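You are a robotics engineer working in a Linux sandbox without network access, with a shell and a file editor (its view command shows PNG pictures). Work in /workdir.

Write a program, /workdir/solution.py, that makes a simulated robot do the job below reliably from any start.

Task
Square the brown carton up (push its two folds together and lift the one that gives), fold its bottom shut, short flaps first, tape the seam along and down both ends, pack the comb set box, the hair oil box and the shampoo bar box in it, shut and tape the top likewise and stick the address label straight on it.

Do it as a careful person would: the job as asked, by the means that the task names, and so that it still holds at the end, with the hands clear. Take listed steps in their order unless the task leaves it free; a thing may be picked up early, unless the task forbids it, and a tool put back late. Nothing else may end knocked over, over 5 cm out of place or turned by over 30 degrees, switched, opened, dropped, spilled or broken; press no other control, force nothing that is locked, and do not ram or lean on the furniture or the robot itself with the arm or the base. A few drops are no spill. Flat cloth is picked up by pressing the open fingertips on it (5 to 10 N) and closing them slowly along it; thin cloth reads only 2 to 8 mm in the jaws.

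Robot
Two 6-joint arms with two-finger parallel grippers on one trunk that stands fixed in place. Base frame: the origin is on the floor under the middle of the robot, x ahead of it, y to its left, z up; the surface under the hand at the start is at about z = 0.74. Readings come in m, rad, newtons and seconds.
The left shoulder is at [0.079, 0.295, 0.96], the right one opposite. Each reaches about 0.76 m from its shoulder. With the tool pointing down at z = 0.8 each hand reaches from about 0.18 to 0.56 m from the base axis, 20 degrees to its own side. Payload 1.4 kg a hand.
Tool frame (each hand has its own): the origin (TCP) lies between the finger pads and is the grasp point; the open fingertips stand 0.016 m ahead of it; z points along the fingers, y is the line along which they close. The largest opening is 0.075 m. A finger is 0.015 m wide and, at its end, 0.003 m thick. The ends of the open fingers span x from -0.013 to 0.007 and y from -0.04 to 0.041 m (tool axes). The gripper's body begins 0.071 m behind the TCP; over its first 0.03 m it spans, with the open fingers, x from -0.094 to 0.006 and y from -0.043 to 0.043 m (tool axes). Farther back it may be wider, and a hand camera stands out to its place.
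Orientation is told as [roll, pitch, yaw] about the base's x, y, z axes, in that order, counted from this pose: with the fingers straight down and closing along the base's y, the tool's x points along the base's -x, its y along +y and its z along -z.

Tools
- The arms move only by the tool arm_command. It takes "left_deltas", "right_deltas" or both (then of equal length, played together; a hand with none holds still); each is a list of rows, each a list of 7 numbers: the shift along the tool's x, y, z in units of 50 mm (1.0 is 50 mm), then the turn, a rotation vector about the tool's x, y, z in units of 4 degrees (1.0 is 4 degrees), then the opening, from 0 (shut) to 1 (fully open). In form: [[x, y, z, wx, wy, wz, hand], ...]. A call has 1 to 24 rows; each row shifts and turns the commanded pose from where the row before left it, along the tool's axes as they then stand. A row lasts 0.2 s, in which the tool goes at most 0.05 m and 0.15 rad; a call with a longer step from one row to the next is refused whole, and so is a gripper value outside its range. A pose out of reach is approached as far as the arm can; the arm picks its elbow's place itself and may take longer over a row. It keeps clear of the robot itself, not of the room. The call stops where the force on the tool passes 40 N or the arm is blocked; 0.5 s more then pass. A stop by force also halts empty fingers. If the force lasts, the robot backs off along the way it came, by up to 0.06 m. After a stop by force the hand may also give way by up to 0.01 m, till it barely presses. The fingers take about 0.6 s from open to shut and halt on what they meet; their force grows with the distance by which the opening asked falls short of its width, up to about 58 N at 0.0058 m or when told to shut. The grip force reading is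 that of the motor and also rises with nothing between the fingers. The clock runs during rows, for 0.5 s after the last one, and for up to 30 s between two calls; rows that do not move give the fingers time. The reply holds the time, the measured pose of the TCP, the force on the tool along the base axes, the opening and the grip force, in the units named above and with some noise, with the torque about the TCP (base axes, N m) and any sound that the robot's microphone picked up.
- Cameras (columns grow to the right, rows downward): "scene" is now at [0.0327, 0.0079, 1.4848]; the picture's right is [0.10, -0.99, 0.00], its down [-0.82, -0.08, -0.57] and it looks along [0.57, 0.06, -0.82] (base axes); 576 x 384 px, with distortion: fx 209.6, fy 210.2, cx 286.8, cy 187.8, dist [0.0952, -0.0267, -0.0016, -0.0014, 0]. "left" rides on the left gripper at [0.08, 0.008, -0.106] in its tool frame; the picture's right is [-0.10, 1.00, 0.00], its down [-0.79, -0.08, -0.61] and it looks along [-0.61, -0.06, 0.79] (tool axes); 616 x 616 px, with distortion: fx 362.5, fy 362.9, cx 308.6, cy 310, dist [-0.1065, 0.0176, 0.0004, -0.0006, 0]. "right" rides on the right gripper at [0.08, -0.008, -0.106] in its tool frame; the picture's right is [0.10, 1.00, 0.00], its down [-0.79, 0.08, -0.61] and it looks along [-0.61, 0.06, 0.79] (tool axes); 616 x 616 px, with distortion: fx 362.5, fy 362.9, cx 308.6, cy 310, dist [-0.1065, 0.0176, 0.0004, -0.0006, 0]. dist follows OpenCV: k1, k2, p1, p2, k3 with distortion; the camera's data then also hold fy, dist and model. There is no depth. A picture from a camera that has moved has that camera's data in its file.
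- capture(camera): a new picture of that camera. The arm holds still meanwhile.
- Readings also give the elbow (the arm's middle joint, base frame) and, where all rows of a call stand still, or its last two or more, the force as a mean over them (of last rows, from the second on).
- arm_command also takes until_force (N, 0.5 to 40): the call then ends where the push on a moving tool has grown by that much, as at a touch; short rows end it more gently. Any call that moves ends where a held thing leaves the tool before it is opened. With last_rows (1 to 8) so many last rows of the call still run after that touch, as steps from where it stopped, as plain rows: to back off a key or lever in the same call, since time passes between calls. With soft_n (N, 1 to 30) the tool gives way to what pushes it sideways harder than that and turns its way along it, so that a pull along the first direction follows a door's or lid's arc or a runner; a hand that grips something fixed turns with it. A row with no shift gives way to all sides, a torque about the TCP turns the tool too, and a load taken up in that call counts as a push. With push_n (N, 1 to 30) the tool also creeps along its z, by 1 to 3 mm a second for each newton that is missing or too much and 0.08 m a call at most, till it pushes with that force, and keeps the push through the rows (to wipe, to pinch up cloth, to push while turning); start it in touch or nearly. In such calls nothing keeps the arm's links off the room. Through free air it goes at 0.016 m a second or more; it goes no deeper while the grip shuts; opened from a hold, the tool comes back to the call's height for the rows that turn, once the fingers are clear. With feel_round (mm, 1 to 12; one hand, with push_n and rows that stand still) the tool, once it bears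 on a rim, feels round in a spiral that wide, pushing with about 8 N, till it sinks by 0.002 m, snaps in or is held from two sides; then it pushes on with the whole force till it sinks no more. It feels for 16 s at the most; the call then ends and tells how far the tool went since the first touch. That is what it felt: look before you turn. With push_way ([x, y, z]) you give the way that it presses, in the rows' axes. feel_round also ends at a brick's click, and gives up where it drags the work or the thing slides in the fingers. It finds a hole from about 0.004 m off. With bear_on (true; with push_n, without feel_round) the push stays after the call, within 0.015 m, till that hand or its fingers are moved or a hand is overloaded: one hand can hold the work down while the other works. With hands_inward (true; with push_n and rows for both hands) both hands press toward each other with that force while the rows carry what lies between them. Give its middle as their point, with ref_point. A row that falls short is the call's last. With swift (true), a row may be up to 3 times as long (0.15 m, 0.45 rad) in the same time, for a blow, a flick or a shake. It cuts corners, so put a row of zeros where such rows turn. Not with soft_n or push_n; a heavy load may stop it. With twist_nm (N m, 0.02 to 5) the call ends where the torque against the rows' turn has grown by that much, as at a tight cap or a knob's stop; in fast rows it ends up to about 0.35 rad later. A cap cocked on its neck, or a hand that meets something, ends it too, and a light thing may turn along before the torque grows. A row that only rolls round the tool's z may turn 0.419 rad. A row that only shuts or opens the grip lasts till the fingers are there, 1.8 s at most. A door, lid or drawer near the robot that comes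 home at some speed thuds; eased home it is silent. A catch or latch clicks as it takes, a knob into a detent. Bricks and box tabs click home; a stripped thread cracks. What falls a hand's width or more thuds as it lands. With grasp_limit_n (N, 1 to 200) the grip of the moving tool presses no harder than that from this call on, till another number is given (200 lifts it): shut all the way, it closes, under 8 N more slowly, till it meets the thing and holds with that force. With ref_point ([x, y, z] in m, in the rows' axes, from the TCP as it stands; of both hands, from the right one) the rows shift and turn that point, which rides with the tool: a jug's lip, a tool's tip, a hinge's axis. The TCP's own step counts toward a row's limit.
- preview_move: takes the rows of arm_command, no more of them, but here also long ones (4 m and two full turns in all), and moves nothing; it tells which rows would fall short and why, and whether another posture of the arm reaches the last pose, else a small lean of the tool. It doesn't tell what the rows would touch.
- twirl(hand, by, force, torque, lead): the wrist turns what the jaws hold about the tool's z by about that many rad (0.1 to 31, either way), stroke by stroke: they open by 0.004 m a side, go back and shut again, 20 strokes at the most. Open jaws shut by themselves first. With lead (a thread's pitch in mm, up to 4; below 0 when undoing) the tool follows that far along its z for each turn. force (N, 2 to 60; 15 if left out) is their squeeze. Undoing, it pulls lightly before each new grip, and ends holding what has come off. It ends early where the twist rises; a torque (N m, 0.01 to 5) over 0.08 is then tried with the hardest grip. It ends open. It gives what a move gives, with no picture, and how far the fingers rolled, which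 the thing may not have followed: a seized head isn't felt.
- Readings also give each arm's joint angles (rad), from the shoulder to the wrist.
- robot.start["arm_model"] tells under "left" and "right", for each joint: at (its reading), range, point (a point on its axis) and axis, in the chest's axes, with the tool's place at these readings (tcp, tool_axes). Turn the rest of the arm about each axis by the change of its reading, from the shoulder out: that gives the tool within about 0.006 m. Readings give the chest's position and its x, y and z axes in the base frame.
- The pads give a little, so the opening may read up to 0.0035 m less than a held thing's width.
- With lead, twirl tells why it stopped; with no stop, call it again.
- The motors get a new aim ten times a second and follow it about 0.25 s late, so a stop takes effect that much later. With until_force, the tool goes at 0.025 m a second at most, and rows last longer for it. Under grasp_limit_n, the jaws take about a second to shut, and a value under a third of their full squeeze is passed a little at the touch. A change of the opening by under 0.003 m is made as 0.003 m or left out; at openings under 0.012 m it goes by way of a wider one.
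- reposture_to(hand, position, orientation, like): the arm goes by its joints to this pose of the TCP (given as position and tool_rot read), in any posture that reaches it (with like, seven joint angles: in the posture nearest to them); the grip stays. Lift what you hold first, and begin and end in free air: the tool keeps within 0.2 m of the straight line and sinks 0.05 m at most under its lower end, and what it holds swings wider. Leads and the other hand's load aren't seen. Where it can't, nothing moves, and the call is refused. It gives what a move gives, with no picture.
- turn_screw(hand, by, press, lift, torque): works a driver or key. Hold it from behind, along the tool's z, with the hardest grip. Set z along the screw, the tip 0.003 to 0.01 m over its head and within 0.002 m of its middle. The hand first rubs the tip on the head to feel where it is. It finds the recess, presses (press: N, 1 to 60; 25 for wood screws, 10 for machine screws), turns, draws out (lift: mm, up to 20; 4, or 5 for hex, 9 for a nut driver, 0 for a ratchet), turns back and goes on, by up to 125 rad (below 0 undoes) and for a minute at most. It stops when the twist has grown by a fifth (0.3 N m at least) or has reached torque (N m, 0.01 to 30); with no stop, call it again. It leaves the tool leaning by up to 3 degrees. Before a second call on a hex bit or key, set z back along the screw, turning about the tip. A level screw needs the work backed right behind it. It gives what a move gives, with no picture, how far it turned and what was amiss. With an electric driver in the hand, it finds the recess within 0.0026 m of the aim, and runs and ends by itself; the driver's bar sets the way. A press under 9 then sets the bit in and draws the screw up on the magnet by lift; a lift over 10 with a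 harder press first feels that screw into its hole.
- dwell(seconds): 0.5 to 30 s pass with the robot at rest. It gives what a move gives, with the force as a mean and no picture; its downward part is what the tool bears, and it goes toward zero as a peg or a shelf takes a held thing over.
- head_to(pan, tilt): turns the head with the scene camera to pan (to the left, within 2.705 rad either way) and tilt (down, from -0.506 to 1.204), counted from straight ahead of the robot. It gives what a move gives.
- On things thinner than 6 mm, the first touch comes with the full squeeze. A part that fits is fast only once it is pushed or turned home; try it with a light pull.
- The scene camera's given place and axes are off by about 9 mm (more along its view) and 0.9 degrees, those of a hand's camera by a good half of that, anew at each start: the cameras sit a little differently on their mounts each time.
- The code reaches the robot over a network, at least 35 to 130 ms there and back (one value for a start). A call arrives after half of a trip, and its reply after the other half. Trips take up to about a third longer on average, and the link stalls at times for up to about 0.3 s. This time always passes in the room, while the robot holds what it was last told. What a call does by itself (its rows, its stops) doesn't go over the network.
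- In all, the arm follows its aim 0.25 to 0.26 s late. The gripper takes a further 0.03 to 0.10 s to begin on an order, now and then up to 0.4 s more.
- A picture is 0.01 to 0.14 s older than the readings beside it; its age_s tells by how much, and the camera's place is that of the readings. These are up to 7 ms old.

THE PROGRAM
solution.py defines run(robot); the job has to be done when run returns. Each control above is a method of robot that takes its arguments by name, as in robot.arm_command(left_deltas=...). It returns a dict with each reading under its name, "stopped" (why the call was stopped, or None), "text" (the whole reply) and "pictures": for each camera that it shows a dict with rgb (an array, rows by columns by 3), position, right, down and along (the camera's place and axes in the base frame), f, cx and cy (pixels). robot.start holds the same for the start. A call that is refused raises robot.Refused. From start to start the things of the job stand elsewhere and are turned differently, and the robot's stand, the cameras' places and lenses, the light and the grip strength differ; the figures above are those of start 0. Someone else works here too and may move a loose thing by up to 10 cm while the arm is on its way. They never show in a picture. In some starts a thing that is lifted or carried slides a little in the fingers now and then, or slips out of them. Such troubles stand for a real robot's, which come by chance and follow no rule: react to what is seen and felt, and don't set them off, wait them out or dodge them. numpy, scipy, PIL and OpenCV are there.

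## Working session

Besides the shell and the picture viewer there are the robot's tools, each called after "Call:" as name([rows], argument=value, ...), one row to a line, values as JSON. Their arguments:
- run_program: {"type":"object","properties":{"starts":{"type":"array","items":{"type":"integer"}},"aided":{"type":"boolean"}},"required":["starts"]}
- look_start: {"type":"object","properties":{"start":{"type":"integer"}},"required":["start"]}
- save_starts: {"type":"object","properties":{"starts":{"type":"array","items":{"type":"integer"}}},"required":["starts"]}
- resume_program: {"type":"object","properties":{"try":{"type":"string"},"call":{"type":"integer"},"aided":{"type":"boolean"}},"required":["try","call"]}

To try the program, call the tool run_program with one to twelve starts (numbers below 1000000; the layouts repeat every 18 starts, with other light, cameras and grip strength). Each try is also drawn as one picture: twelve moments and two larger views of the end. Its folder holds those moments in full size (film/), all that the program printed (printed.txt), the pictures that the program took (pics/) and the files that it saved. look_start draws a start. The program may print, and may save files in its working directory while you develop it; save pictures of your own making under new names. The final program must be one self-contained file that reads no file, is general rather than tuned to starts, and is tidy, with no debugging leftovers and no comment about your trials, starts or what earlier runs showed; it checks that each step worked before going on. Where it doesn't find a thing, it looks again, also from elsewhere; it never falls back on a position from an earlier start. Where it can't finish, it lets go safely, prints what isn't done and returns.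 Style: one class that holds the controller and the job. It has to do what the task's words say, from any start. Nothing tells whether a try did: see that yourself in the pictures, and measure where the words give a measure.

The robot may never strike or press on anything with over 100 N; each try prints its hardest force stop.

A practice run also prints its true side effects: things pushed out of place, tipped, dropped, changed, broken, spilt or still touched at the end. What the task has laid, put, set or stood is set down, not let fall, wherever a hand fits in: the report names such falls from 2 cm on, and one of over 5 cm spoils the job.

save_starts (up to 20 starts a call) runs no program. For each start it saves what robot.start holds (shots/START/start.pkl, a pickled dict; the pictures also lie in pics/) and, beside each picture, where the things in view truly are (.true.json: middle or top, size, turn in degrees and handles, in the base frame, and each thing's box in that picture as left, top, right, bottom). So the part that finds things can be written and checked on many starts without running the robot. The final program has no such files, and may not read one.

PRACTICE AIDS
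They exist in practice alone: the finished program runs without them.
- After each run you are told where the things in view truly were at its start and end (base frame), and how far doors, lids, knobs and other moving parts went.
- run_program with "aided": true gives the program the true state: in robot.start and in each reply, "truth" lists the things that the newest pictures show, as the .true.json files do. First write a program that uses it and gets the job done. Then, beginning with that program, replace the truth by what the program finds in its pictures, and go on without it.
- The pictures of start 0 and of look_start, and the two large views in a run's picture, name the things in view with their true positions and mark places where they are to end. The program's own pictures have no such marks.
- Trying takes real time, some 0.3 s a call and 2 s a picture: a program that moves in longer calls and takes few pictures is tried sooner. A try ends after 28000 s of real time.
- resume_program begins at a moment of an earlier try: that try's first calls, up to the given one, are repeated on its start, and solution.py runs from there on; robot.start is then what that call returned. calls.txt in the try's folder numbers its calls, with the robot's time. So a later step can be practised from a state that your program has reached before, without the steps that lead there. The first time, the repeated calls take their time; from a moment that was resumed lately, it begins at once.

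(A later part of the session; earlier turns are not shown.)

View /workdir/runs/106_start226/film.png

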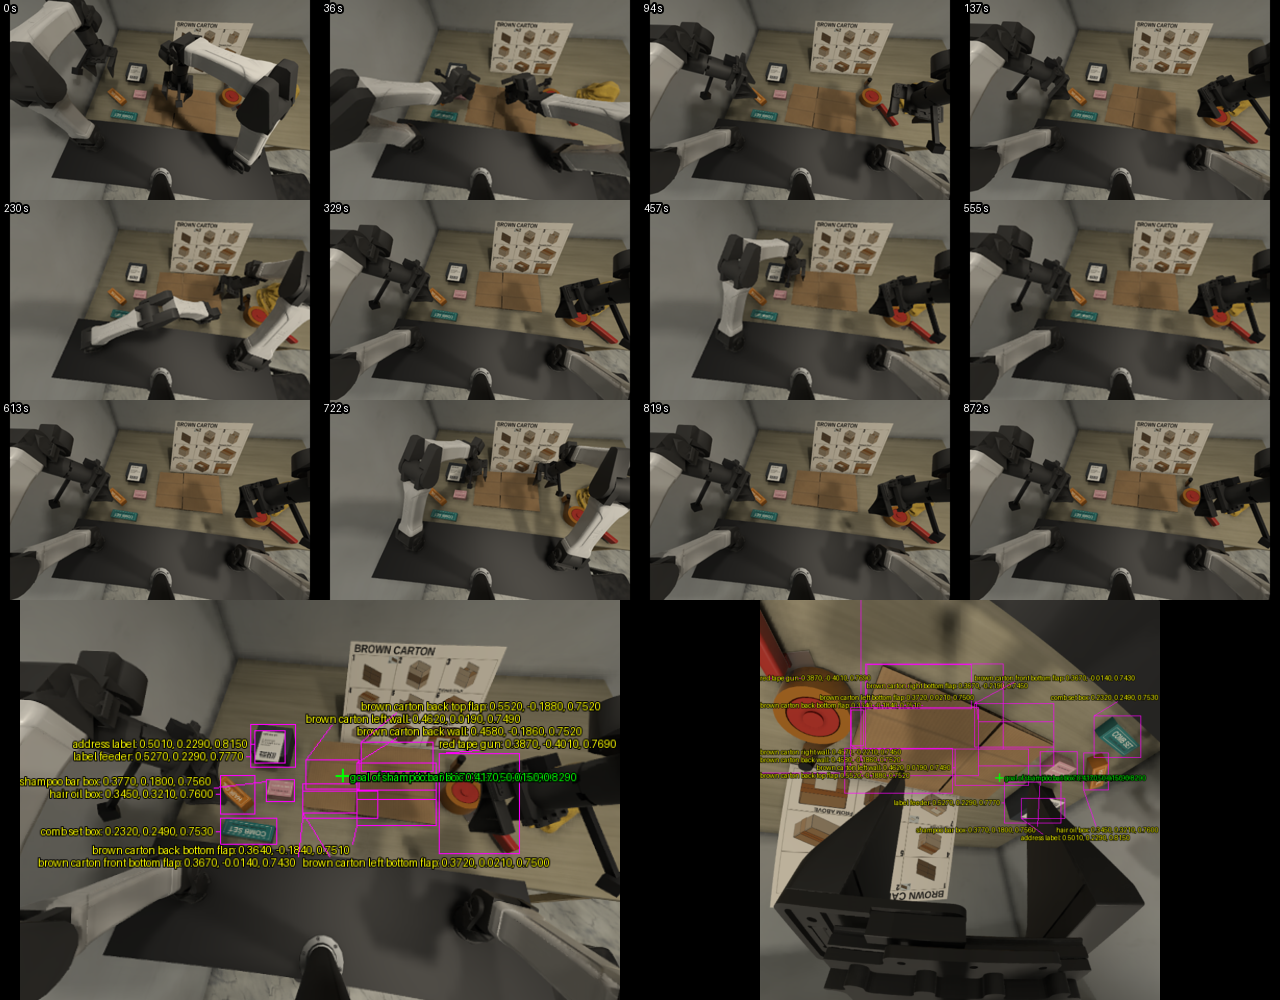

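View /workdir/runs/106_start229/film.png

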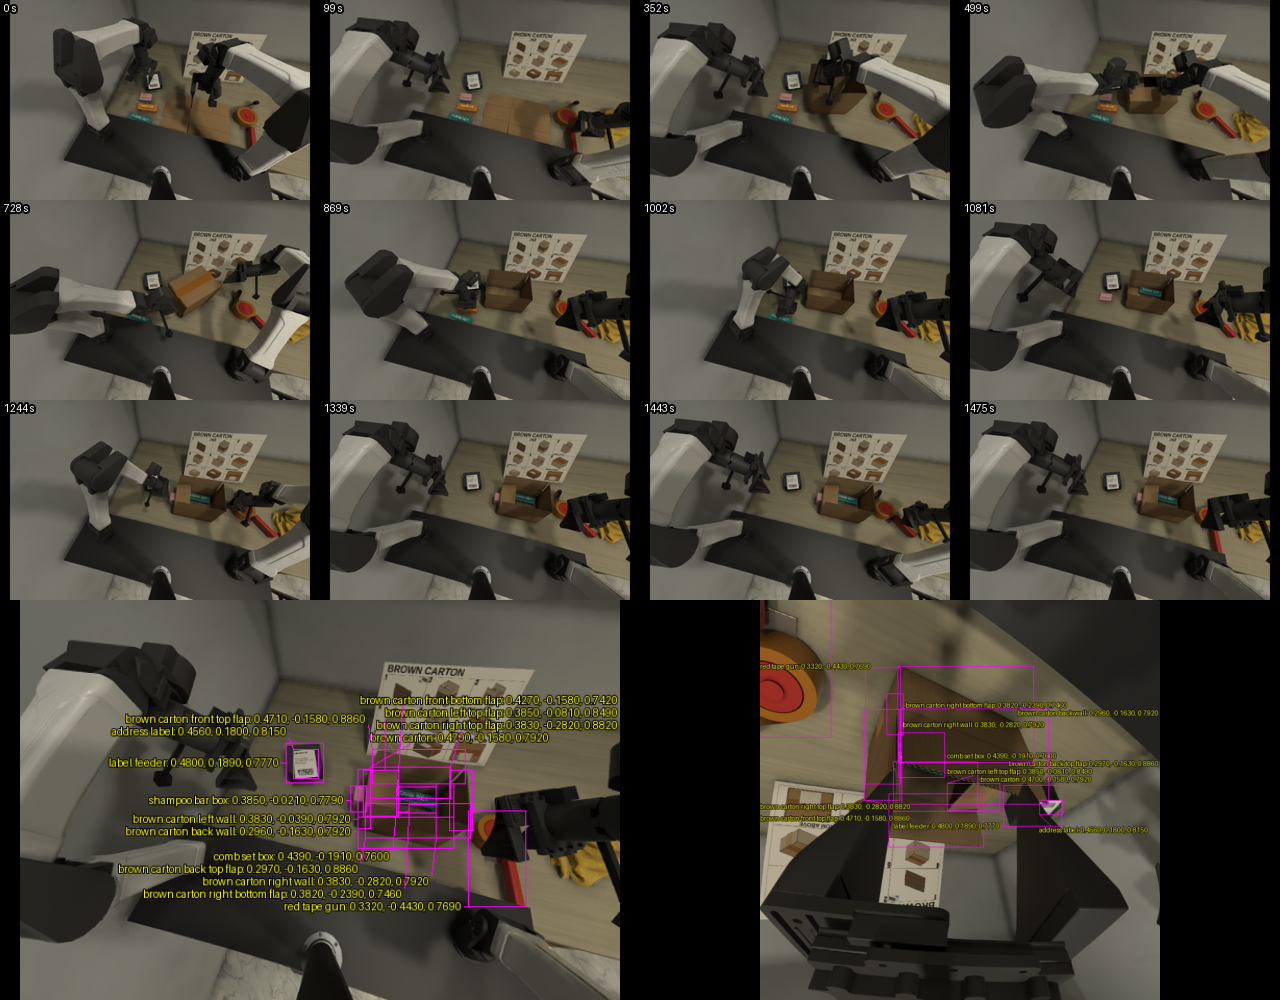

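View /workdir/runs/106_start233/film.png

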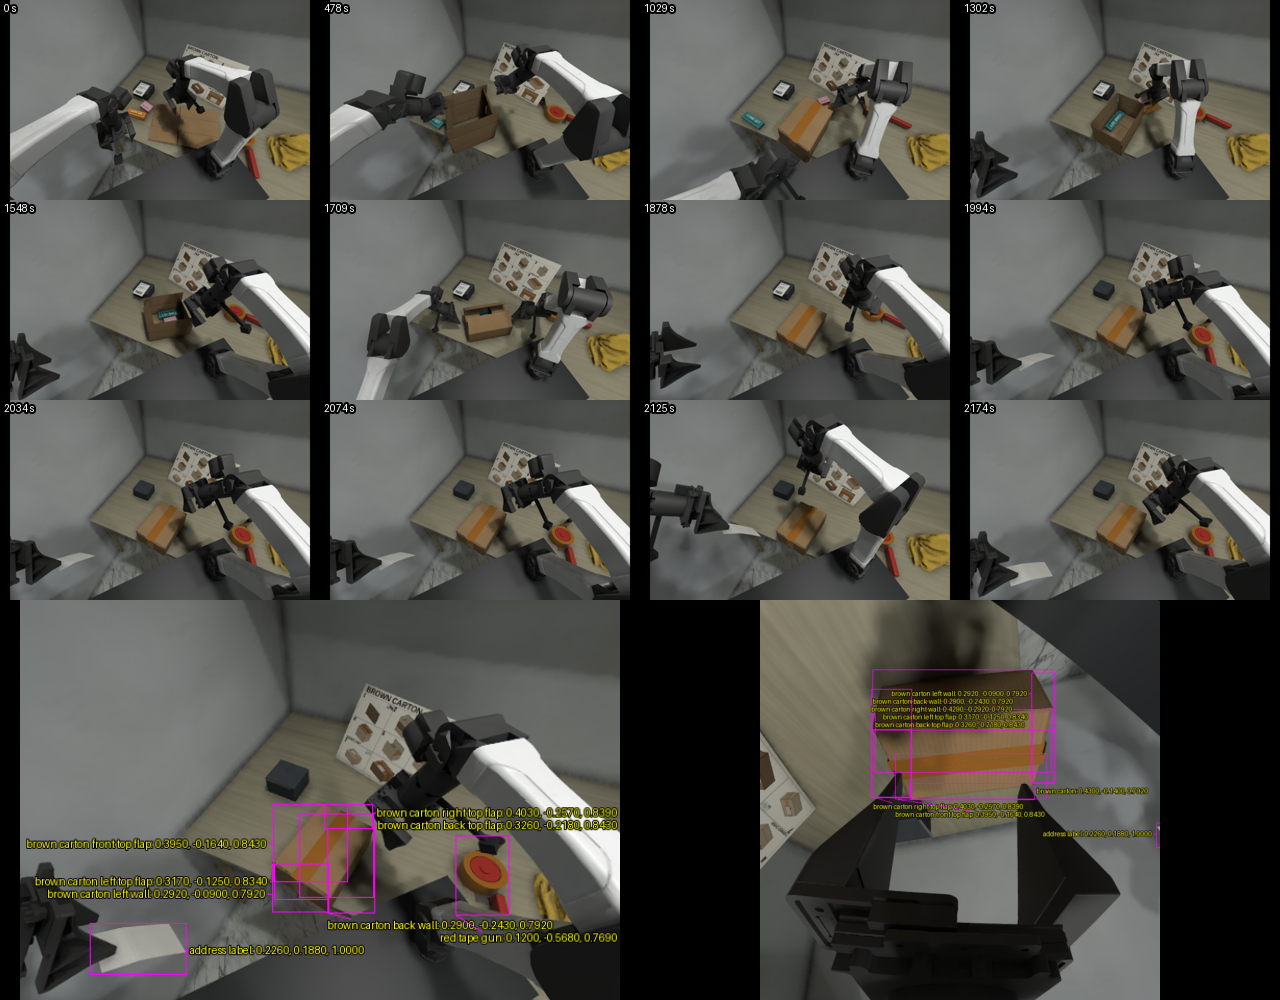

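```bash
cd /workdir && cat dev.py exp/all.py; cat src/35_look.py
```

```text
# ---- development wrapper: logging, marks
import pickle, time, os, sys, traceback
np.set_printoptions(precision=3, suppress=True, linewidth=220, legacy='1.25')
LOG=open('log.txt','w',buffering=1)
def print(*a):
    LOG.write(' '.join(map(str,a))+'\n')
def nm(f): return getattr(f,'__name__',None) or f.func.__name__+str(tuple(round(a,3) if isinstance(a,float) else getattr(a,'__name__','then') if callable(a) else a for a in f.args))
def caller(skip=('judge','move','travel','both','sweep','stand','play','call','wait','grip','settle','dwell','follow','send')):
    f=sys._getframe(2)
    while f.f_code.co_name in skip: f=f.f_back
    return f'{f.f_code.co_name}+{f.f_lineno-f.f_code.co_firstlineno}'
TRUE={'carton':'brown carton','label':'address label','gun':'red tape gun'}
class Dev(CartonPacker):
    where={}
    def __init__(s, robot):
        s.n=0; s.pic=0; s.truth={}; s.cpu=time.process_time(); s.stage=0
        if 'RESUME' in globals():
            s.robot=robot; s.state=robot.start
            s.restore(RESUME); s.pic=0
        else: super().__init__(robot)
    def call(s,name,**k):
        if s.rehearsing: return s.state
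        r=super().call(name,**k); s.n+=1
        if name=='reposture_to': print(f'   #{s.n} REGAIN',k['hand'])
        if name=='capture': s.pic+=1
        if r['stopped'] or 'out of reach' in r['text']: print(f'   #{s.n} STOP',caller(),str(r['stopped'])[:150],[l[:170] for l in r['text'].split('\n') if 'out of reach' in l],{h:(np.linalg.norm(s.command[h][:3,3]-s.reading(h)[:3,3]).round(3)) for h in HANDS})
        for l in r['text'].split('\n'):
            if l.startswith('heard'): print(f'     ~#{s.n}',caller(),l[:90])
        if r.get('truth'): s.truth.update({x['name']:{**x,'call':s.n} for x in r['truth']})
        return r
    def play(s,rows):
        super().play(rows)
        w=caller()
        if not w.startswith(('withdraw','survey')): print(f'       .#{s.n}',w,*[f"{h[0]} miss {(s.miss(h)*1e3).round(0)} F {felt(s,h)} w {s.width(h)*1e3:.0f}" for h in rows])
    def strain(s,w,m,c):
        if s.tolerated==np.inf and max(0,1-m/c)**2>s.strains.get(w,0): s.where[w]=caller()
        super().strain(w,m,c)
    def top(c): return ' '.join(f"{'-'.join(k) if isinstance(k,tuple) else k}={v:.1f}@{c.where.get(k)}" for k,v in sorted(c.strains.items(),key=lambda t:-t[1]) if v>.15)
    def do(s,step,**k):
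        st,v=s.plan(step,**k)
        print(f" DO #{s.n} {nm(step)} {st:.2f}",*[f'{a}={b:.3g}' for a,b in v.items()],s.top())
        s.check(st<MOST_STRAIN,'there is no room for it');step(**v)
    def told(s,name):
        t=s.truth.get(TRUE.get(name,name));x=s.things[name]
        out=f'{x[:2]} {x[5]:.1f} '+(str(x[6:].round(0)) if name=='carton' else '')
        if not t or t['call']<s.n-3: return out+' (no truth)'
        c=np.array(t['centre'][:2]);yaw=t['yaw']+(0 if name=='gun' else 90)
        if name=='carton':
            T=s.truth;W=[v['now'] if 'back' not in n else 180-v['now'] for n,v in T.items() if n.endswith('wall') and v['call']>=s.n-3]
            if s.stance!='lying': c=min((c+k*(rot(Z,yaw)@X)[:2]*.085 for k in(1,-1)),key=lambda p:np.linalg.norm(p-x[:2]))
            out+=f" TRUE W={W[0] if W else -1:.0f} "+' '.join(sorted(f"{''.join(w[0] for w in n.split()[2:4])}={v['now']:.0f}" for n,v in T.items() if n.endswith('flap') and abs(v['now'])>.5))
        return out+f" off {((x[:2]-c)*1e3).round(0)} {wrapped(x[5]-yaw,180):.1f} tilt {t['tilt']}"+(f" z {t['centre'][2]} mine {x[2:5]} {x[6:]}" if name!='carton' and (t['tilt']>5 or x[3]) else '')
    def locate(s,name,views):
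        s.q=super().locate(name,views);s.qs.append(round(s.q,2));s.dviews=views;return s.q
    def dump(s,name):
        pickle.dump(({k:getattr(s,k) for k in('things','fixtures','errors','table_corner','stance','table_colour','held','colours')},s.before,[{k:v for k,v in w.items() if k not in('rgb','valid','clear')} for w in s.dviews],s.pic),open(f'obs_{s.n}.pkl','wb'))
    def observe(s,name):
        if s.rehearsing: return super().observe(name)
        s.qs=[];s.before=s.things[name]
        try: super().observe(name)
        finally:
            print(f'  SEE #{s.n} p{s.pic} {name} q',s.qs,s.told(name))
            if s.qs: s.dump(name)
    def glance(s,name):
        if s.rehearsing: return
        s.qs=[];s.before=s.things[name]
        try: super().glance(name)
        finally: print(f'    glance #{s.n} p{s.pic} {name} q',s.qs,s.told(name));s.dump(name)
    def tape_contrast(s):
        r=super().tape_contrast();print(f'  TAPE #{s.n} p{s.pic}',' '.join('.' if np.isinf(x) else f'{x*100:.0f}' for x in np.concatenate(r)));return r
    def packed_share(s,name):
        r=super().packed_share(name);print(f'  PACKED #{s.n}',name,round(r,2));return r
    def mark(s,name):
        d={k:v for k,v in s.__dict__.items() if k not in('robot','cpu','dviews') and not callable(v)}; d['state']={k:v for k,v in s.state.items() if k!='pictures'}
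        pickle.dump(d,open(f'mark_{name}.pkl','wb')); print(f'=== MARK {name} at call {s.n} t={s.state["time_s"]:.0f} cpu={time.process_time()-s.cpu:.0f}')
    def restore(s,what):
        run_,name=what.split()
        s.__dict__.update(pickle.load(open(f'/workdir/runs/{run_}/mark_{name}.pkl','rb')))
        for k in BOXES:
            if k in s.things and len(s.things[k])==6: s.things[k]=np.r_[s.things[k],BOXES[k]];s.last_seen[k]=s.stance,s.things[k]
    drops=[]
    def send(s,deltas,sent=None):
        if s.rehearsing or not s.drops or not sent: return super().send(deltas,sent)
        stage,name,k=s.drops[0];h='right' if name=='gun' else 'left'
        s.carry=getattr(s,'carry',0)+(h in sent) if s.held[h]==name and s.stage>=stage else 0
        if s.carry<k: return super().send(deltas,sent)
        n=max(1,int(len(sent[h])*(.3+.7*((s.n*.618)%1))));super().send({a:r[:n] for a,r in deltas.items()})
        for a in sent: s.opening[a],s.push[a],s.command[a]=sent[a][n-1];s.aim[a]=s.tool(a)
        s.drops=s.drops[1:];print(f'  DROP #{s.n}',name,caller(),n,len(sent[h]),s.aim[h][:3,3])
        super().send({h+'_deltas':[[0]*6+[.9]]});s.wait(2);super().send({h+'_deltas':[[0]*7]});s.opening[h]=0;s.carry=0;s.state={**s.state,'stopped':'dropped'}
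        raise Failed('let fall on purpose')
def felt(c,h):
    """force that the working point exerts, from the springs' deflection"""
    q=c.joints_for(h,c.reading(h))[0];qc=c.joints_for(h,c.command[h])[0]
    tau=(qc-q)*JOINT_STIFFNESS-c.torques(h,q,(c.load[h][0]*Z,c.load[h][1]))
    J=np.column_stack([c.torques(h,q,(e,c.working_point[h])) for e in np.eye(3)]);w=1/(JOINT_FRICTION*JOINT_STIFFNESS)
    return np.linalg.lstsq(J*w[:,None],tau*w,rcond=None)[0].round(0)
def torque(c,h):
    q=c.joints_for(h,c.reading(h))[0];qc=c.joints_for(h,c.command[h])[0];f,P,A=c.links(h,q)
    return ' T '+str(np.linalg.solve(np.hstack([np.cross(A,f[:3,3]-P),A]),(qc-q)*JOINT_STIFFNESS)[3:].round(2))
def job(c,last=99):
    if 'RESUME' not in globals():
        c.survey();print(list(c.fixtures));c.mark(0)
    for i,(what,st) in enumerate(c.stages()):
        if c.stage<=i<last: st();c.stage=i+1;c.mark(i+1)
def run(robot):
    try: experiment(Dev(robot))
    except Failed as e: print('FAILED',e)
    except Exception: print('CRASH',traceback.format_exc())
def resync(c,run_,call):
    c.__dict__.update(pickle.load(open(f'/workdir/runs/{run_}/obs_{call}.pkl','rb'))[0]);c.state=c.robot.start;c.n=call
    for h in HANDS: c.command[h]=c.reading(h);c.aim[h]=c.tool(h);c.drag[h]=np.zeros(6);c.push[h]=np.zeros(3);c.opening[h]=c.width(h);c.regain_command(h)
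def experiment(c): job(c)

    # ------------------------------------------------------------------ keeping track of things

    def within_reach(self, hand, frame):
        """A pose near this one that keeps well off the joints' limits."""
        q = np.clip(self.motor_angles(hand, frame), JOINT_LOW + (0.12, 0.12, 0.5, 0.12, 0.12, 0.12), JOINT_HIGH - 0.12)
        return self.true_pose(hand, q)

    def lookout(self, hand, target, wrist):
        """A pose with the wrist at a place, from which a hand's camera sees a point."""
        rotation = tool_axes(target - wrist + 0.07 * Z, -Z - 0.5 * X) @ rot(Y, 18)
        return self.within_reach(hand, pose(wrist + rotation @ (0.044, 0, 0.1663), rotation))

    def withdraw(self, target, post=0):
        """Take the free hands away to where they look at a point."""
        for h in sorted(HANDS, key=lambda h: -self.aim[h][2, 3]):
            if not self.held[h]:
                self.travel(h, self.lookout(h, target, np.array(LOOKOUTS[post]) * (1, SIDE[h], 1)), FULL_OPENING)
            if not self.rehearsing:
                self.regain_command(h)

    def centre(self, name):
        return solids(self.parts(name))[0][:, :3, 3].mean(0)

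    def spreads(self, name):
        """How far each number of a thing's state may be off."""
        if name in self.held.values():
            return np.array([0.006] * 3 + [4.0] * 3)
        if name != "carton":
            return np.pad(ON_TABLE, (0, len(self.things[name]) - 6))
        return np.r_[ON_TABLE, 8 if self.stance == "lying" else 2, 0, [12 * (self.stance in STANDING)] * 3]

    def evidence(self, view, name):
        """At half size: +1 where a view shows a thing's colours, -1 where it does not and 0 where the thing would be hidden."""
        (height, width), origin = view["valid"].shape, view["frame"][:3, 3]
        lines = self.sight_lines(view, np.mgrid[4:width:8, 4:height:8].T.reshape(-1, 2).astype(float)) @ view["frame"][:3, :3].T
        ranges = first_hit(origin, lines, *self.surroundings(name, *self.fixtures)).reshape(height // 8, -1)
        free = np.kron(ranges > np.linalg.norm(self.centre(name) - origin) - 0.08, np.ones((4, 4)))
        return (2.0 * self.patches(view, view["rgb"][::2, ::2], self.colours[name]) - 1) * self.clear_of_robot(view)[::2, ::2] * free

    def rough_fit(self, name, views):
        """Shift, turn and bend a thing till it best covers its colour in the views."""
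        evidence = [self.evidence(view, name) for view in views]
        start, spreads = self.things[name], self.spreads(name)
        free = np.flatnonzero(spreads)
        flap = free >= ANGLES["near"]

        def state(x):
            return start + spreads * (x @ np.eye(len(start))[free])

        def cost(x, _):
            frames, sizes = solids(self.parts(name, state(x)))
            corners = np.array([apply(f, CORNERS * s) for f, s in zip(frames, sizes)])
            covered = 0
            for view, colour in zip(views, evidence):
                mask = np.zeros(colour.shape, np.uint8)
                for pixels in self.project(view, corners):
                    cv2.fillConvexPoly(mask, cv2.convexHull(np.clip(pixels * 8, -8e4, 8e4).astype(np.int32)), 1, shift=4)
                covered += colour[mask > 0].sum()
            return np.abs(x) @ np.where(flap, 10, 3) - covered

        low, high = (np.where(flap, (limit - start[free]) / spreads[free], span) for limit, span in ((-30, -5), (110, 5)))
        self.things[name] = state(minimise(cost, np.zeros(len(free)), low, high, finest=0.015)[0])

    def near_flap(self, views):
        """The near flap stands before the carton's own brown, so its angle is told by the contrast along its edges."""
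        angles, parts, score = np.arange(max(-20, self.angle("near") - 56), 81, 2), self.parts("carton"), 0
        span = parts.pop(1)[1][1]
        others = solids(parts + sum(self.obstacles("carton").values(), []))
        edge = [(0, y * span, FLAP) for y in np.linspace(-0.45, 0.45, 14)] + [(0, y * span, z) for y in (-0.5, 0.5) for z in (0.045, 0.06, 0.075)]
        points, beside = (np.vstack([apply(self.hinge("near", a), edge + step * np.repeat([Y, Z], (14, 6), 0)) for a in angles])
                          for step in (0, 0.004))
        for view in views:
            origin, pixels, radius = view["frame"][:3, 3], self.project(view, points), 2 if view["camera"] == "scene" else 4
            normals = (self.project(view, beside) - pixels)[:, ::-1] * (1, -1)
            normals /= np.linalg.norm(normals, axis=1, keepdims=True) + 1e-9
            rgb, clear = self.sample(view, pixels[:, None] + np.arange(-radius, radius + 1)[:, None] * normals[:, None])
            ranges, light = np.linalg.norm(points - origin, axis=1), np.log(rgb.sum(2) + 30)
            in_sight = clear.all(1) & (first_hit(origin, (points - origin) / ranges[:, None], *others) > ranges - 0.01)
            contrast = np.minimum(5 * np.abs(light[:, 2:] - light[:, :-2]).max(1), 1)
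            score += (in_sight * (contrast - 0.4)).reshape(len(angles), -1).sum(1)
        score = score - 3 * np.minimum(np.abs(angles - self.angle("near")) / 15, 1)
        return angles[score.argmax()] if score.max() > 6 else self.angle("near")

    def locate(self, name, views):
        """Correct a thing's state from views; returns the part of its outline that was found.

        Colours may mislead in deep shade, so where little is found, the outline alone is tried.
        """
        before, found = self.things[name], []
        self.rough_fit(name, views)
        for self.things[name] in (self.things[name], before):
            if name == "carton" and self.stance in STANDING:
                self.fit({name: self.spreads(name)}, views, (6, 4))
                self.bend(near=self.near_flap(views))
            agreement, count = self.fit({name: self.spreads(name)}, views, (6, 4, 3))[name]
            if name == "carton":
                self.bend(far=min(self.angle("far"), 90))
            found.append((agreement * min(1, count / 25), self.things[name]))
            if found[0][0] > 0.4:
                break
        agreement, self.things[name] = max(found, key=lambda f: f[0])
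        return agreement

    def tipped(self, name):
        """The states of a thing that lies on another of its sides."""
        x, y, z, roll, _, yaw, *size = self.things[name]
        if name == "gun":
            return [np.array([x, y, 2 * TABLE + GUN_HEIGHT - z, 180 - abs(roll), 0, yaw])]
        sizes = [s for s in itertools.permutations(size) if s[0] < s[1] and s[2] < 0.1 and s != tuple(size)] if name in BOXES else []
        return [np.r_[x, y, TABLE + s[2] / 2, 0, 0, yaw, s] for s in sizes]

    def observe(self, name):
        """Look at a thing and correct its state. Where it is not as expected, it may be as last seen, elsewhere or tipped."""
        guesses = [(self.stance, self.things[name])]
        stance, state = self.last_seen[name]
        if not np.array_equal(state, self.things[name]):
            guesses.append((stance if name == "carton" else self.stance, state))
        target, views, half = self.centre(name), [], 180 if name == "gun" else 90
        tries = [*itertools.product(((), range(-32, 33, 4), range(36, 2 * half - 35, 4)), guesses),
                 *[(range(-half, half, 4), (self.stance, state)) for state in self.tipped(name)]]
        for post in range(len(LOOKOUTS)):
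            self.withdraw(target, post)
            if name in self.held.values():
                return
            views += self.looks(*CAMERAS)
            found = []
            for turns, (self.stance, self.things[name]) in tries:
                if turns:
                    self.search(name, views, self.things[name][5] + turns)
                found.append((self.locate(name, views) - 0.03 * bool(turns), self.stance, self.things[name]))
                if found[-1][0] > 0.65:
                    break
            agreement, self.stance, self.things[name] = max(found, key=lambda f: f[0])
            if agreement > 0.55 - 0.05 * post:
                self.last_seen[name] = self.stance, self.things[name]
                return
            target = self.centre(name)
            self.stance, self.things[name] = guesses[0]
        raise Failed(f"the {name} is not to be found")

    def glance(self, name):
        """With the hands about to touch a thing, make sure that it still stands where it was seen."""
        if self.rehearsing:
            return
        views, before = self.looks(*CAMERAS), self.things[name]
        in_sight = sum(self.outline(v, name, 4, self.colours[name])[0] for v in views)
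        agreement = self.locate(name, views)
        change = np.abs(self.things[name] - before)
        if in_sight > 25 and (agreement < 0.2 or np.hypot(*change[:2]) > 0.012 or change[5] > 8):
            raise Failed(f"the {name} has been moved")
        if name == "carton" or agreement < 0.45:
            self.things[name] = before
```

```bash
cd /workdir && cat src/15_travel.py; sed -n '735,800p' runs/106_start229/calls.txt | tr '\n' ';'; echo; ls runs/106_start229/pics | tail -130 | grep png | tr '\n' ' '; echo; grep -n dwell runs/106_start233/calls.txt | tail -32 | tr '\n' ';'; grep -h "can't take that pose" runs/*/log.txt | cut -c1-330 | tail -20
```

```text
    # ------------------------------------------------------------------ ways through free air

    def by_joints(self, hand, start, end):
        """Tool poses on the way that turns every joint evenly, from one set of angles to another."""
        count = int(np.abs(start - end).max() / 0.095) + 1
        return (self.true_pose(hand, start + (end - start) * t) for t in np.arange(1, count + 1) / count)

    def way(self, hand, goal, opening):
        """Joint angles that lead to a goal clear of everything known, or None. A tree of ways grows from each end."""
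        other, boxes, ends = HANDS[hand == "left"], self.surroundings(), (self.aim[hand], goal)
        other = self.balls(other, self.aim[other], self.opening[other])

        def gaps(frame):
            centres, radii = self.balls(hand, frame, opening)
            return np.r_[self.gap_between((centres, radii), other) - self.leeway, self.body_gap(hand, frame, (centres, radii)),
                         np.min(distances(centres, *boxes) - radii[:, None], axis=0)]

        def clear(frame):
            needed = [gap + 0.1 * max(0.02, np.linalg.norm(frame[:3, 3] - end[:3, 3])) - 0.005 for gap, end in zip(tight, ends)]
            return np.all(gaps(frame) > np.minimum(np.minimum(*needed), 0.022))

        def free(start, end):
            return all(map(clear, self.by_joints(hand, start, end)))

        tight, chance = [gaps(end) for end in ends], np.random.default_rng(0)
        trees = [[[self.motor_angles(hand, end)]] for end in ends]
        for i in range(2500):
            branch = trees[i % 2][chance.integers(len(trees[i % 2]))]
            if i:
                stride = chance.choice((0.04, 0.1, 0.25))
                frame = self.true_pose(hand, branch[-1] + chance.normal(size=6) * stride * chance.integers(2))
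                frame = shifted(frame, (chance.normal(size=3) + 0.7 * Z) * stride / 4)
                q = self.motor_angles(hand, frame)
                if self.reach(hand, [frame]) < 0.04 or not free(branch[-1], q):
                    continue
                branch = branch + [q]
                trees[i % 2].append(branch)
            facing = min(trees[1 - i % 2], key=lambda b: np.linalg.norm(b[-1] - branch[-1]))
            if free(branch[-1], facing[-1]):
                stops = (branch + facing[::-1])[::-1 if i % 2 else 1]
                for k in range(len(stops) - 2, 0, -1):
                    if free(stops[k - 1], stops[k + 1]):
                        del stops[k]
                return stops
        return None

    def travel(self, hand, goal, opening=None):
        """Go to a pose through free air, with a short halt at each bend of the way."""
        opening = self.opening[hand] if opening is None else opening
        if self.rehearsing:
            return self.judge({hand: [(opening, 0 * Z, goal)]})
        for tries_left in (2, 1, 0):
            narrow = min(opening, self.opening[hand])
            stops = self.way(hand, goal, narrow)
            self.check(stops, f"the {hand} arm finds no free way")
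            legs = [list(self.by_joints(hand, start, end)) for start, end in zip(stops, stops[1:])]
            path = [frame for leg in legs for frame in leg + leg[-1:]][:-2]
            try:
                self.move(**{hand: [(frame, narrow, 0 * Z) for frame in path] + [(goal, opening, 0 * Z)]}, speed=1.25)
                return self.regain_command(hand) if hand in self.astray else None
            except Failed:
                if self.state["stopped"] or not tries_left:
                    raise

    def regain_command(self, hand):
        """A pose out of reach leaves the robot with a command that is not known; tell it the present one outright."""
        frame = self.command[hand]
        lag = self.joints_for(hand, frame)[0] - self.pushing(hand, self.joints_for(hand, self.reading(hand))[0])
        if hand not in self.astray and np.abs(lag).max() < 0.045:
            return
        with contextlib.suppress(Failed):
            self.call("reposture_to", hand=hand, position=frame[:3, 3].tolist(), like=self.state[hand + "_joint angles"],
                      orientation=Rotation.from_matrix(frame[:3, :3] @ TOOL_DOWN).as_euler("xyz").tolist())
            self.astray.discard(hand)
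735 1239.6 s arm_command;736 1242.6 s arm_command;737 1243.8 s dwell;738 1243.9 s capture;739 1244.0 s capture;740 1244.0 s capture;741 1245.3 s arm_command;742 1246.2 s arm_command;743 1247.0 s arm_command;744 1247.8 s arm_command;745 1248.5 s arm_command;746 1249.5 s arm_command;747 1250.5 s arm_command;748 1251.5 s arm_command;749 1253.0 s dwell;750 1254.2 s arm_command;751 1255.4 s arm_command;752 1258.6 s arm_command;753 1262.9 s arm_command;754 1264.1 s dwell;755 1264.2 s capture;756 1264.2 s capture;757 1264.3 s capture;758 1268.2 s arm_command;759 1269.4 s dwell;760 1269.4 s capture;761 1270.4 s arm_command;762 1273.8 s arm_command;763 1274.9 s arm_command;764 1276.3 s arm_command;765 1277.5 s dwell;766 1277.5 s capture;767 1277.6 s capture;768 1277.7 s capture;769 1310.9 s arm_command;770 1315.8 s arm_command;771 1316.9 s dwell;772 1317.0 s capture;773 1317.1 s capture;774 1317.2 s capture;775 1318.5 s arm_command;776 1319.3 s arm_command;777 1320.1 s arm_command;778 1321.0 s arm_command;779 1321.8 s arm_command;780 1322.8 s arm_command;781 1323.8 s arm_command;782 1325.0 s arm_command;783 1326.5 s dwell;784 1327.7 s arm_command;785 1328.9 s arm_command;786 1332.5 s arm_command;787 1337.6 s arm_command;788 1338.8 s dwell;789 1338.9 s capture;790 1339.0 s capture;791 1339.0 s capture;792 1343.0 s arm_command;793 1344.1 s dwell;794 1344.2 s capture;795 1345.2 s arm_command;796 1348.6 s arm_command;797 1349.6 s arm_command;798 1350.8 s arm_command;799 1352.0 s dwell;800 1352.0 s capture;
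631_right.png 632_scene.png 635_left.png 636_right.png 637_scene.png 671_left.png 672_right.png 673_scene.png 676_left.png 682_left.png 683_right.png 684_scene.png 687_left.png 688_right.png 689_scene.png 729_left.png 730_right.png 731_scene.png 734_left.png 740_left.png 741_right.png 742_scene.png 750_left.png 751_right.png 752_scene.png 755_left.png 761_left.png 762_right.png 763_scene.png 767_left.png 768_right.png 769_scene.png 784_left.png 785_right.png 786_scene.png 789_left.png 795_left.png 796_right.png 797_scene.png 801_left.png 802_right.png 803_scene.png 818_left.png 819_right.png 820_scene.png 823_left.png 829_left.png 830_right.png 831_scene.png 835_left.png 836_right.png 837_scene.png 852_left.png 853_right.png 854_scene.png 857_left.png 867_left.png 868_right.png 869_scene.png 872_left.png 873_right.png 874_scene.png 900_left.png 901_right.png 902_scene.png 
1081:1081 1856.8 s dwell;1085:1085 1858.7 s dwell;1091:1091 1864.4 s dwell;1094:1094 1866.9 s dwell;1100:1100 1877.8 s dwell;1106:1106 1886.0 s dwell;1133:1133 1915.9 s dwell;1139:1139 1924.2 s dwell;1144:1144 1931.0 s dwell;1157:1157 1941.0 s dwell;1163:1163 1952.8 s dwell;1169:1169 1964.6 s dwell;1175:1175 1976.1 s dwell;1180:1180 1984.7 s dwell;1185:1185 1993.5 s dwell;1191:1191 2005.4 s dwell;1197:1197 2018.2 s dwell;1202:1202 2026.5 s dwell;1207:1207 2033.4 s dwell;1213:1213 2045.3 s dwell;1219:1219 2058.2 s dwell;1224:1224 2066.5 s dwell;1229:1229 2073.3 s dwell;1235:1235 2085.2 s dwell;1241:1241 2098.0 s dwell;1246:1246 2106.3 s dwell;1251:1251 2113.2 s dwell;1257:1257 2124.3 s dwell;1264:1264 2140.6 s dwell;1269:1269 2149.1 s dwell;1273:1273 2153.8 s dwell;1279:1279 2167.0 s dwell;   #748 STOP bend_flap+21 None ["left hand out of reach, approached as far as the arm can: row 1 (row 1: the arm can't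 take that pose from this posture; short by 0.0 m and 0.087 rad)"] {'left': 0.006, 'right': 0.014}
   #998 STOP lay_label+21 None ["left hand out of reach, approached as far as the arm can: row 1 (row 1: the arm can't take that pose from this posture; short by 0.0 m and 0.052 rad)"] {'left': 0.068, 'right': 0.032}
Trouble in trying to stick the label on: the arms were stopped (left hand out of reach, approached as far as the arm can: row 1 (row 1: the arm can't take that pose from this posture).
   #448 STOP lay+13 None ["right hand out of reach, approached as far as the arm can: row 1 (row 1: the arm can't take that pose from this posture; short by 0.0 m and 0.07 rad)"] {'left': 0.002, 'right': 0.015}
Trouble in trying to lay the gun ready: the arms were stopped (right hand out of reach, approached as far as the arm can: row 1 (row 1: the arm can't take that pose from this posture).
   #1079 STOP back_off+13 None ["left hand out of reach, approached as far as the arm can: row 1 (row 1: the arm can't take that pose from this posture; short by 0.008 m and 0.0 rad)"] {'left': 0.036, 'right': 0.007}
   #1014 STOP stow_box+23 None ["left hand out of reach, approached as far as the arm can: row 1 (row 1: the arm can't take that pose from this posture; short by 0.0 m and 0.07 rad)"] {'left': 0.033, 'right': 0.002}
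Trouble in trying to pack the shampoo bar box: the arms were stopped (left hand out of reach, approached as far as the arm can: row 1 (row 1: the arm can't take that pose from this posture).
   #834 STOP bend_flap+21 None ["left hand out of reach, approached as far as the arm can: row 1 (row 1: the arm can't take that pose from this posture; short by 0.0 m and 0.087 rad)"] {'left': 0.005, 'right': 0.015}
Trouble in trying to fold the short flaps: the arms were stopped (left hand out of reach, approached as far as the arm can: row 1 (row 1: the arm can't take that pose from this posture).
```

```bash
cd /workdir && cat src/45_flaps.py; sed -n '640,734p' runs/106_start229/calls.txt | sed 's/ s arm_command//' | tr '\n' ';'; echo;  sed -n '1133,1170p' runs/106_start233/calls.txt | sed 's/ s arm_command//' | tr '\n' ';'; grep -l "can't take that pose" runs/*/log.txt; for f in $(grep -l "can't take that pose" runs/*/log.txt); do echo $f; grep -B5 -A0 "STOP.*can't take that pose" $f | cut -c1-200; done
```

```text
    # ------------------------------------------------------------------ folding the flaps

    def hinge(self, name, angle):
        """Frame on a flap's crease: z runs along the flap as it stands at an angle, x towards its inner side."""
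        frame, size = self.parts("carton")[(ANGLES[name] - ANGLES["near"]) * (2 if self.stance == "upright" else 3)]
        return frame @ pose(size[2] / 2 * Z, rot(Y, angle))

    def on_flap(self, name, angle, rotation, force, along, radius, off):
        """Waypoint with closed fingertips on the outside of a flap; the rotation is in the carton's axes."""
        hinge = self.hinge(name, angle)
        return tip_at(apply(hinge, (-off, along, radius)), self.place("carton")[:3, :3] @ rotation), force * hinge[:3, 0]

    def bend_flap(self, hand, name, to, along, tilt):
        """Pinch a flap and bend it in, bearing down so that the carton stays put. A new crease is stiff."""
        side, start = 1 if name in ("near", "right") else -1, self.angle(name)

        def pinch(angle, back=0.0):
            return self.hinge(name, angle) @ pose((0, side * along, 0.063), rot(X, -side * tilt) @ down(-90 * side)) @ pose(-back * Z)

        self.touched = ("carton",)
        self.travel(hand, pinch(start, 0.05), 0.05)
        self.glance("carton")
        self.settle(hand)
        self.move(**{hand: pinch(start)}, speed=0.6)
        self.settle(hand)
        self.move(**{hand: 0.015})
        self.grip(hand, 0.0, 30)
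        self.check(0.001 < self.width(hand) < 0.007, f"the {name} flap is not between the fingers")
        angles = np.linspace(start, to, 7)
        self.follow(hand, [[-5 * Z]] + [[pinch(a) for a in angles[i:i + 2]] for i in (1, 3, 5)], 0.025, f"the {name} flap jams", 0.6)
        self.wait(5 if to > 60 else 1)
        self.bend(**{name: 0.56 * to})
        self.move(**{hand: [pinch(0.75 * to), (pinch(0.57 * to), 0 * Z)]})
        self.grip(hand, 0.03)
        self.move(**{hand: pinch(0.57 * to, 0.06)})

    def shut_near(self, tilt, swing):
        """Push both short flaps deep into the carton, so that they spring back to level, and bend the near flap in.

        Where packed things stop the right short flap, the right hand holds it down till the near flap lies on it.
        """
        packed = self.stance == "upright"
        deepest = {1: 149, -1: 118 if packed else 149}

        def flap(side, angle, force=0.0, x=0.0, radius=0.065, off=0.005):
            rotation = rot(Y, -np.interp(angle, (0, 90), (22, 12))) @ down(-90 * side, np.interp(angle, (90, 156), (35, 16)))
            return self.on_flap(HANDS[side < 0], angle, rot(Z, -swing * (side < 0)) @ rotation, force, side * x, radius, off)

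        def leave(side):
            return [flap(side, a) for a in (135, 120, 105, 90, 70, 50)] + [flap(side, 10, 0, 0, 0.1, 0.03)]

        self.touched = ("carton",)
        for h in HANDS:
            self.travel(h, flap(SIDE[h], 10, 0, 0, 0.1, 0.03)[0], 0.0)
        self.glance("carton")
        self.both(lambda s: flap(s, 10, off=0.01))
        self.settle(*HANDS)
        self.both(lambda s: [flap(s, min(a, deepest[s]), min(a / 30, 4)) for a in np.linspace(30, 149, 10)], 0.6)
        self.wait(8)
        self.bend(left=93, right=93)
        self.move(leave(1), [flap(-1, 105, 2), flap(-1, 98, 2, 0.03)] if packed else leave(-1))
        self.bend_flap("left", "near", 80, 0.106, tilt)
        if packed:
            self.move(right=[(shifted(self.aim["right"], 0.01 * Z), 0 * Z), shifted(self.aim["right"], (0, -0.02, 0.1))], speed=0.6)

    def shut_far(self, tilt, lean):
        """Bend the far flap in while the right hand presses the near one flat, out of the other hand's way."""
        start = self.angle("near")

        def press(angle, force=0.0, off=0.0):
            return self.on_flap("near", angle, rot(Y, -lean) @ down(90, lean), force, -0.07, 0.055, 0.003 + off)

        self.touched = ("carton",)
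        self.travel("right", shifted(press(start, off=0.015)[0], 0.04 * Z), 0.0)
        self.glance("carton")
        self.move(right=press(start, off=0.012))
        self.move(right=[press(a, f) for a, f in zip(np.linspace(start, 90, 5), (0, 2, 4, 5, 6))], speed=0.5)
        self.bend(near=90)
        self.bend_flap("left", "far", 80, 0.106, tilt)
        self.bend(near=50)
        self.move(right=[press(90), press(70), press(48), press(48, off=0.02), shifted(press(48, off=0.02)[0], 0.04 * Z)], speed=0.6)
640 1065.3;641 1066.5 s dwell;642 1066.6 s capture;643 1066.7 s capture;644 1066.8 s capture;645 1070.7;646 1071.9 s dwell;647 1071.9 s capture;648 1073.0;649 1076.4;650 1077.8;651 1079.4;652 1080.6 s dwell;653 1080.6 s capture;654 1080.7 s capture;655 1080.8 s capture;656 1086.3;657 1087.5 s dwell;658 1087.5 s capture;659 1087.6 s capture;660 1087.7 s capture;661 1088.7;662 1089.4;663 1090.2;664 1091.0;665 1091.8;666 1092.5;667 1093.3;668 1094.1;669 1094.8;670 1095.6;671 1096.4;672 1097.7;673 1098.8;674 1100.2;675 1104.8;676 1105.5;677 1106.3;678 1107.1;679 1107.9;680 1110.5;681 1111.8;682 1113.8;683 1114.6;684 1116.2 s dwell;685 1117.6;686 1118.8;687 1120.6;688 1121.6 s reposture_to;689 1126.0;690 1127.0;691 1127.8;692 1128.5;693 1129.7;694 1130.5;695 1131.4;696 1132.6;697 1133.4;698 1135.8;699 1137.0 s dwell;700 1137.0 s capture;701 1137.1 s capture;702 1137.2 s capture;703 1141.1;704 1142.2 s dwell;705 1142.3 s capture;706 1143.5;707 1146.9;708 1148.7;709 1150.5;710 1151.7 s dwell;711 1151.7 s capture;712 1151.8 s capture;713 1151.9 s capture;714 1182.7;715 1184.3 s dwell;716 1185.5;717 1186.8;718 1189.0;719 1191.0;720 1192.2 s dwell;721 1192.2 s capture;722 1192.3 s capture;723 1192.4 s capture;724 1196.2;725 1197.4 s dwell;726 1197.5 s capture;727 1198.5;728 1201.9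;729 1202.8;730 1204.0;731 1205.2 s dwell;732 1205.2 s capture;733 1205.3 s capture;734 1205.4 s capture;
1133 1915.9 s dwell;1134 1916.0 s capture;1135 1916.1 s capture;1136 1916.2 s capture;1137 1919.4;1138 1923.0;1139 1924.2 s dwell;1140 1924.3 s capture;1141 1924.4 s capture;1142 1924.5 s capture;1143 1929.8;1144 1931.0 s dwell;1145 1931.1 s capture;1146 1931.2 s capture;1147 1931.3 s capture;1148 1932.4;1149 1933.2;1150 1934.6;1151 1935.4;1152 1936.2;1153 1937.0;1154 1937.8;1155 1938.7;1156 1939.5;1157 1941.0 s dwell;1158 1942.2;1159 1943.4;1160 1944.6;1161 1950.1;1162 1951.6;1163 1952.8 s dwell;1164 1952.8 s capture;1165 1952.9 s capture;1166 1953.0 s capture;1167 1959.4;1168 1963.4;1169 1964.6 s dwell;1170 1964.7 s capture;runs/078_start39/log.txt
runs/078_start44/log.txt
runs/088_start29/log.txt
runs/088_start46/log.txt
runs/089_start121/log.txt
runs/105_start129/log.txt
runs/078_start39/log.txt
       .#742 bend_flap+17 l miss [-1.  1. -4.] F [-0.  2. -4.] T [-0.47  0.45 -0.57] w 3
       .#743 bend_flap+17 l miss [-4.  1. -2.] F [-0.  2. -4.] T [-0.11  1.43 -2.14] w 3
       .#744 bend_flap+17 l miss [-5.  0.  1.] F [ 0.  1. -3.] T [-1.44  1.42 -2.19] w 3
       .#745 bend_flap+17 l miss [-5. -0.  2.] F [ 1.  1. -3.] T [-4.42  1.44 -2.2 ] w 3
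       .#747 bend_flap+20 l miss [-4.  0. -5.] F [ 0.  0. -0.] T [ 1.2  -0.55 -0.67] w 4
   #748 STOP bend_flap+21 None ["left hand out of reach, approached as far as the arm can: row 1 (row 1: the arm can't take that pose from this posture; short by 0.0 m and 0.087 rad)"] {'left': 0.006,
runs/078_start44/log.txt
       .#993 lay_label+13 l miss [ 4. -5. 10.] F [ 0. -0. -2.] w 0
       .#994 lay_label+17 r miss [0. 2. 3.] F [ 0.  0. -2.] w 0
       .#995 lay_label+19 r miss [-5. -2. -3.] F [-1. -1.  2.] w 0
       .#996 lay_label+19 r miss [-1. -3.  3.] F [-0.  0.  1.] w 0
       .#997 lay_label+20 r miss [-1. -1.  4.] F [ 1.  1. -9.] w 0
   #998 STOP lay_label+21 None ["left hand out of reach, approached as far as the arm can: row 1 (row 1: the arm can't take that pose from this posture; short by 0.0 m and 0.052 rad)"] {'left': 0.068,
runs/088_start29/log.txt
       .#443 take_gun+5 r miss [ -4.   1. -13.] F [-2.  1.  1.] w 22
       .#444 lay+6 r miss [-0. -1. -5.] F [-1. -1.  1.] w 22
       .#445 lay+7 r miss [ 0. -2. -1.] F [-0. -0.  0.] w 22
       .#446 lay+9 r miss [ 1. -3.  3.] F [ 0. -0. -0.] w 22
       .#447 lay+12 r miss [-7. -7.  3.] F [ 1.  0. -5.] w 22
   #448 STOP lay+13 None ["right hand out of reach, approached as far as the arm can: row 1 (row 1: the arm can't take that pose from this posture; short by 0.0 m and 0.07 rad)"] {'left': 0.002, 'righ
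runs/088_start46/log.txt
       .#1076 lead+1 r miss [-0.  3. -2.] F [-4.  0. -3.] w 22
   #1077 STOP lead+1 None ['right hand out of reach, approached as far as the arm can: row 7 (row 7: the arm would meet the other arm; short by 0.008 m and 0.017 rad)'] {'left': 0.073, 'right': 0.073}
     ~#1077 lead+1 heard: rip
Trouble in trying to tape the seam: the arms were stopped (right hand out of reach, approached as far as the arm can: row 7 (row 7: the arm would meet the other arm).
   #1078 STOP back_off+3 None ['right hand out of reach, approached as far as the arm can: row 1 (row 1: the arm would meet the other arm; short by 0.009 m and 0.035 rad)'] {'left': 0.006, 'right': 0.
   #1079 STOP back_off+13 None ["left hand out of reach, approached as far as the arm can: row 1 (row 1: the arm can't take that pose from this posture; short by 0.008 m and 0.0 rad)"] {'left': 0.036,
runs/089_start121/log.txt
       .#1004 take_box+20 l miss [ 2. -0. -0.] F [-0. -0.  1.] w 60
       .#1006 take_box+24 l miss [-0.  2. -3.] F [-1.  1.  6.] w 53
       .#1007 stow_box+18 l miss [-2.  2. -5.] F [-0.  1.  0.] w 53
       .#1012 go+1 l miss [  0.   2. -10.] F [-0.  0.  3.] w 53
       .#1013 go+1 l miss [10. -8. 21.] F [ 1. -2. -7.] w 53
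   #1014 STOP stow_box+23 None ["left hand out of reach, approached as far as the arm can: row 1 (row 1: the arm can't take that pose from this posture; short by 0.0 m and 0.07 rad)"] {'left': 0.033, 
runs/105_start129/log.txt
       .#828 bend_flap+17 l miss [-0.  0. -2.] F [-0. -0. -5.] w 3
       .#829 bend_flap+17 l miss [-2.  1. -1.] F [-0.  1. -5.] w 3
       .#830 bend_flap+17 l miss [-2.  0.  2.] F [-0.  1. -5.] w 3
       .#831 bend_flap+17 l miss [-2.  0.  4.] F [ 0.  1. -5.] w 3
       .#833 bend_flap+20 l miss [-5.  2. -4.] F [-1.  1. -3.] w 4
   #834 STOP bend_flap+21 None ["left hand out of reach, approached as far as the arm can: row 1 (row 1: the arm can't take that pose from this posture; short by 0.0 m and 0.087 rad)"] {'left': 0.005,
```

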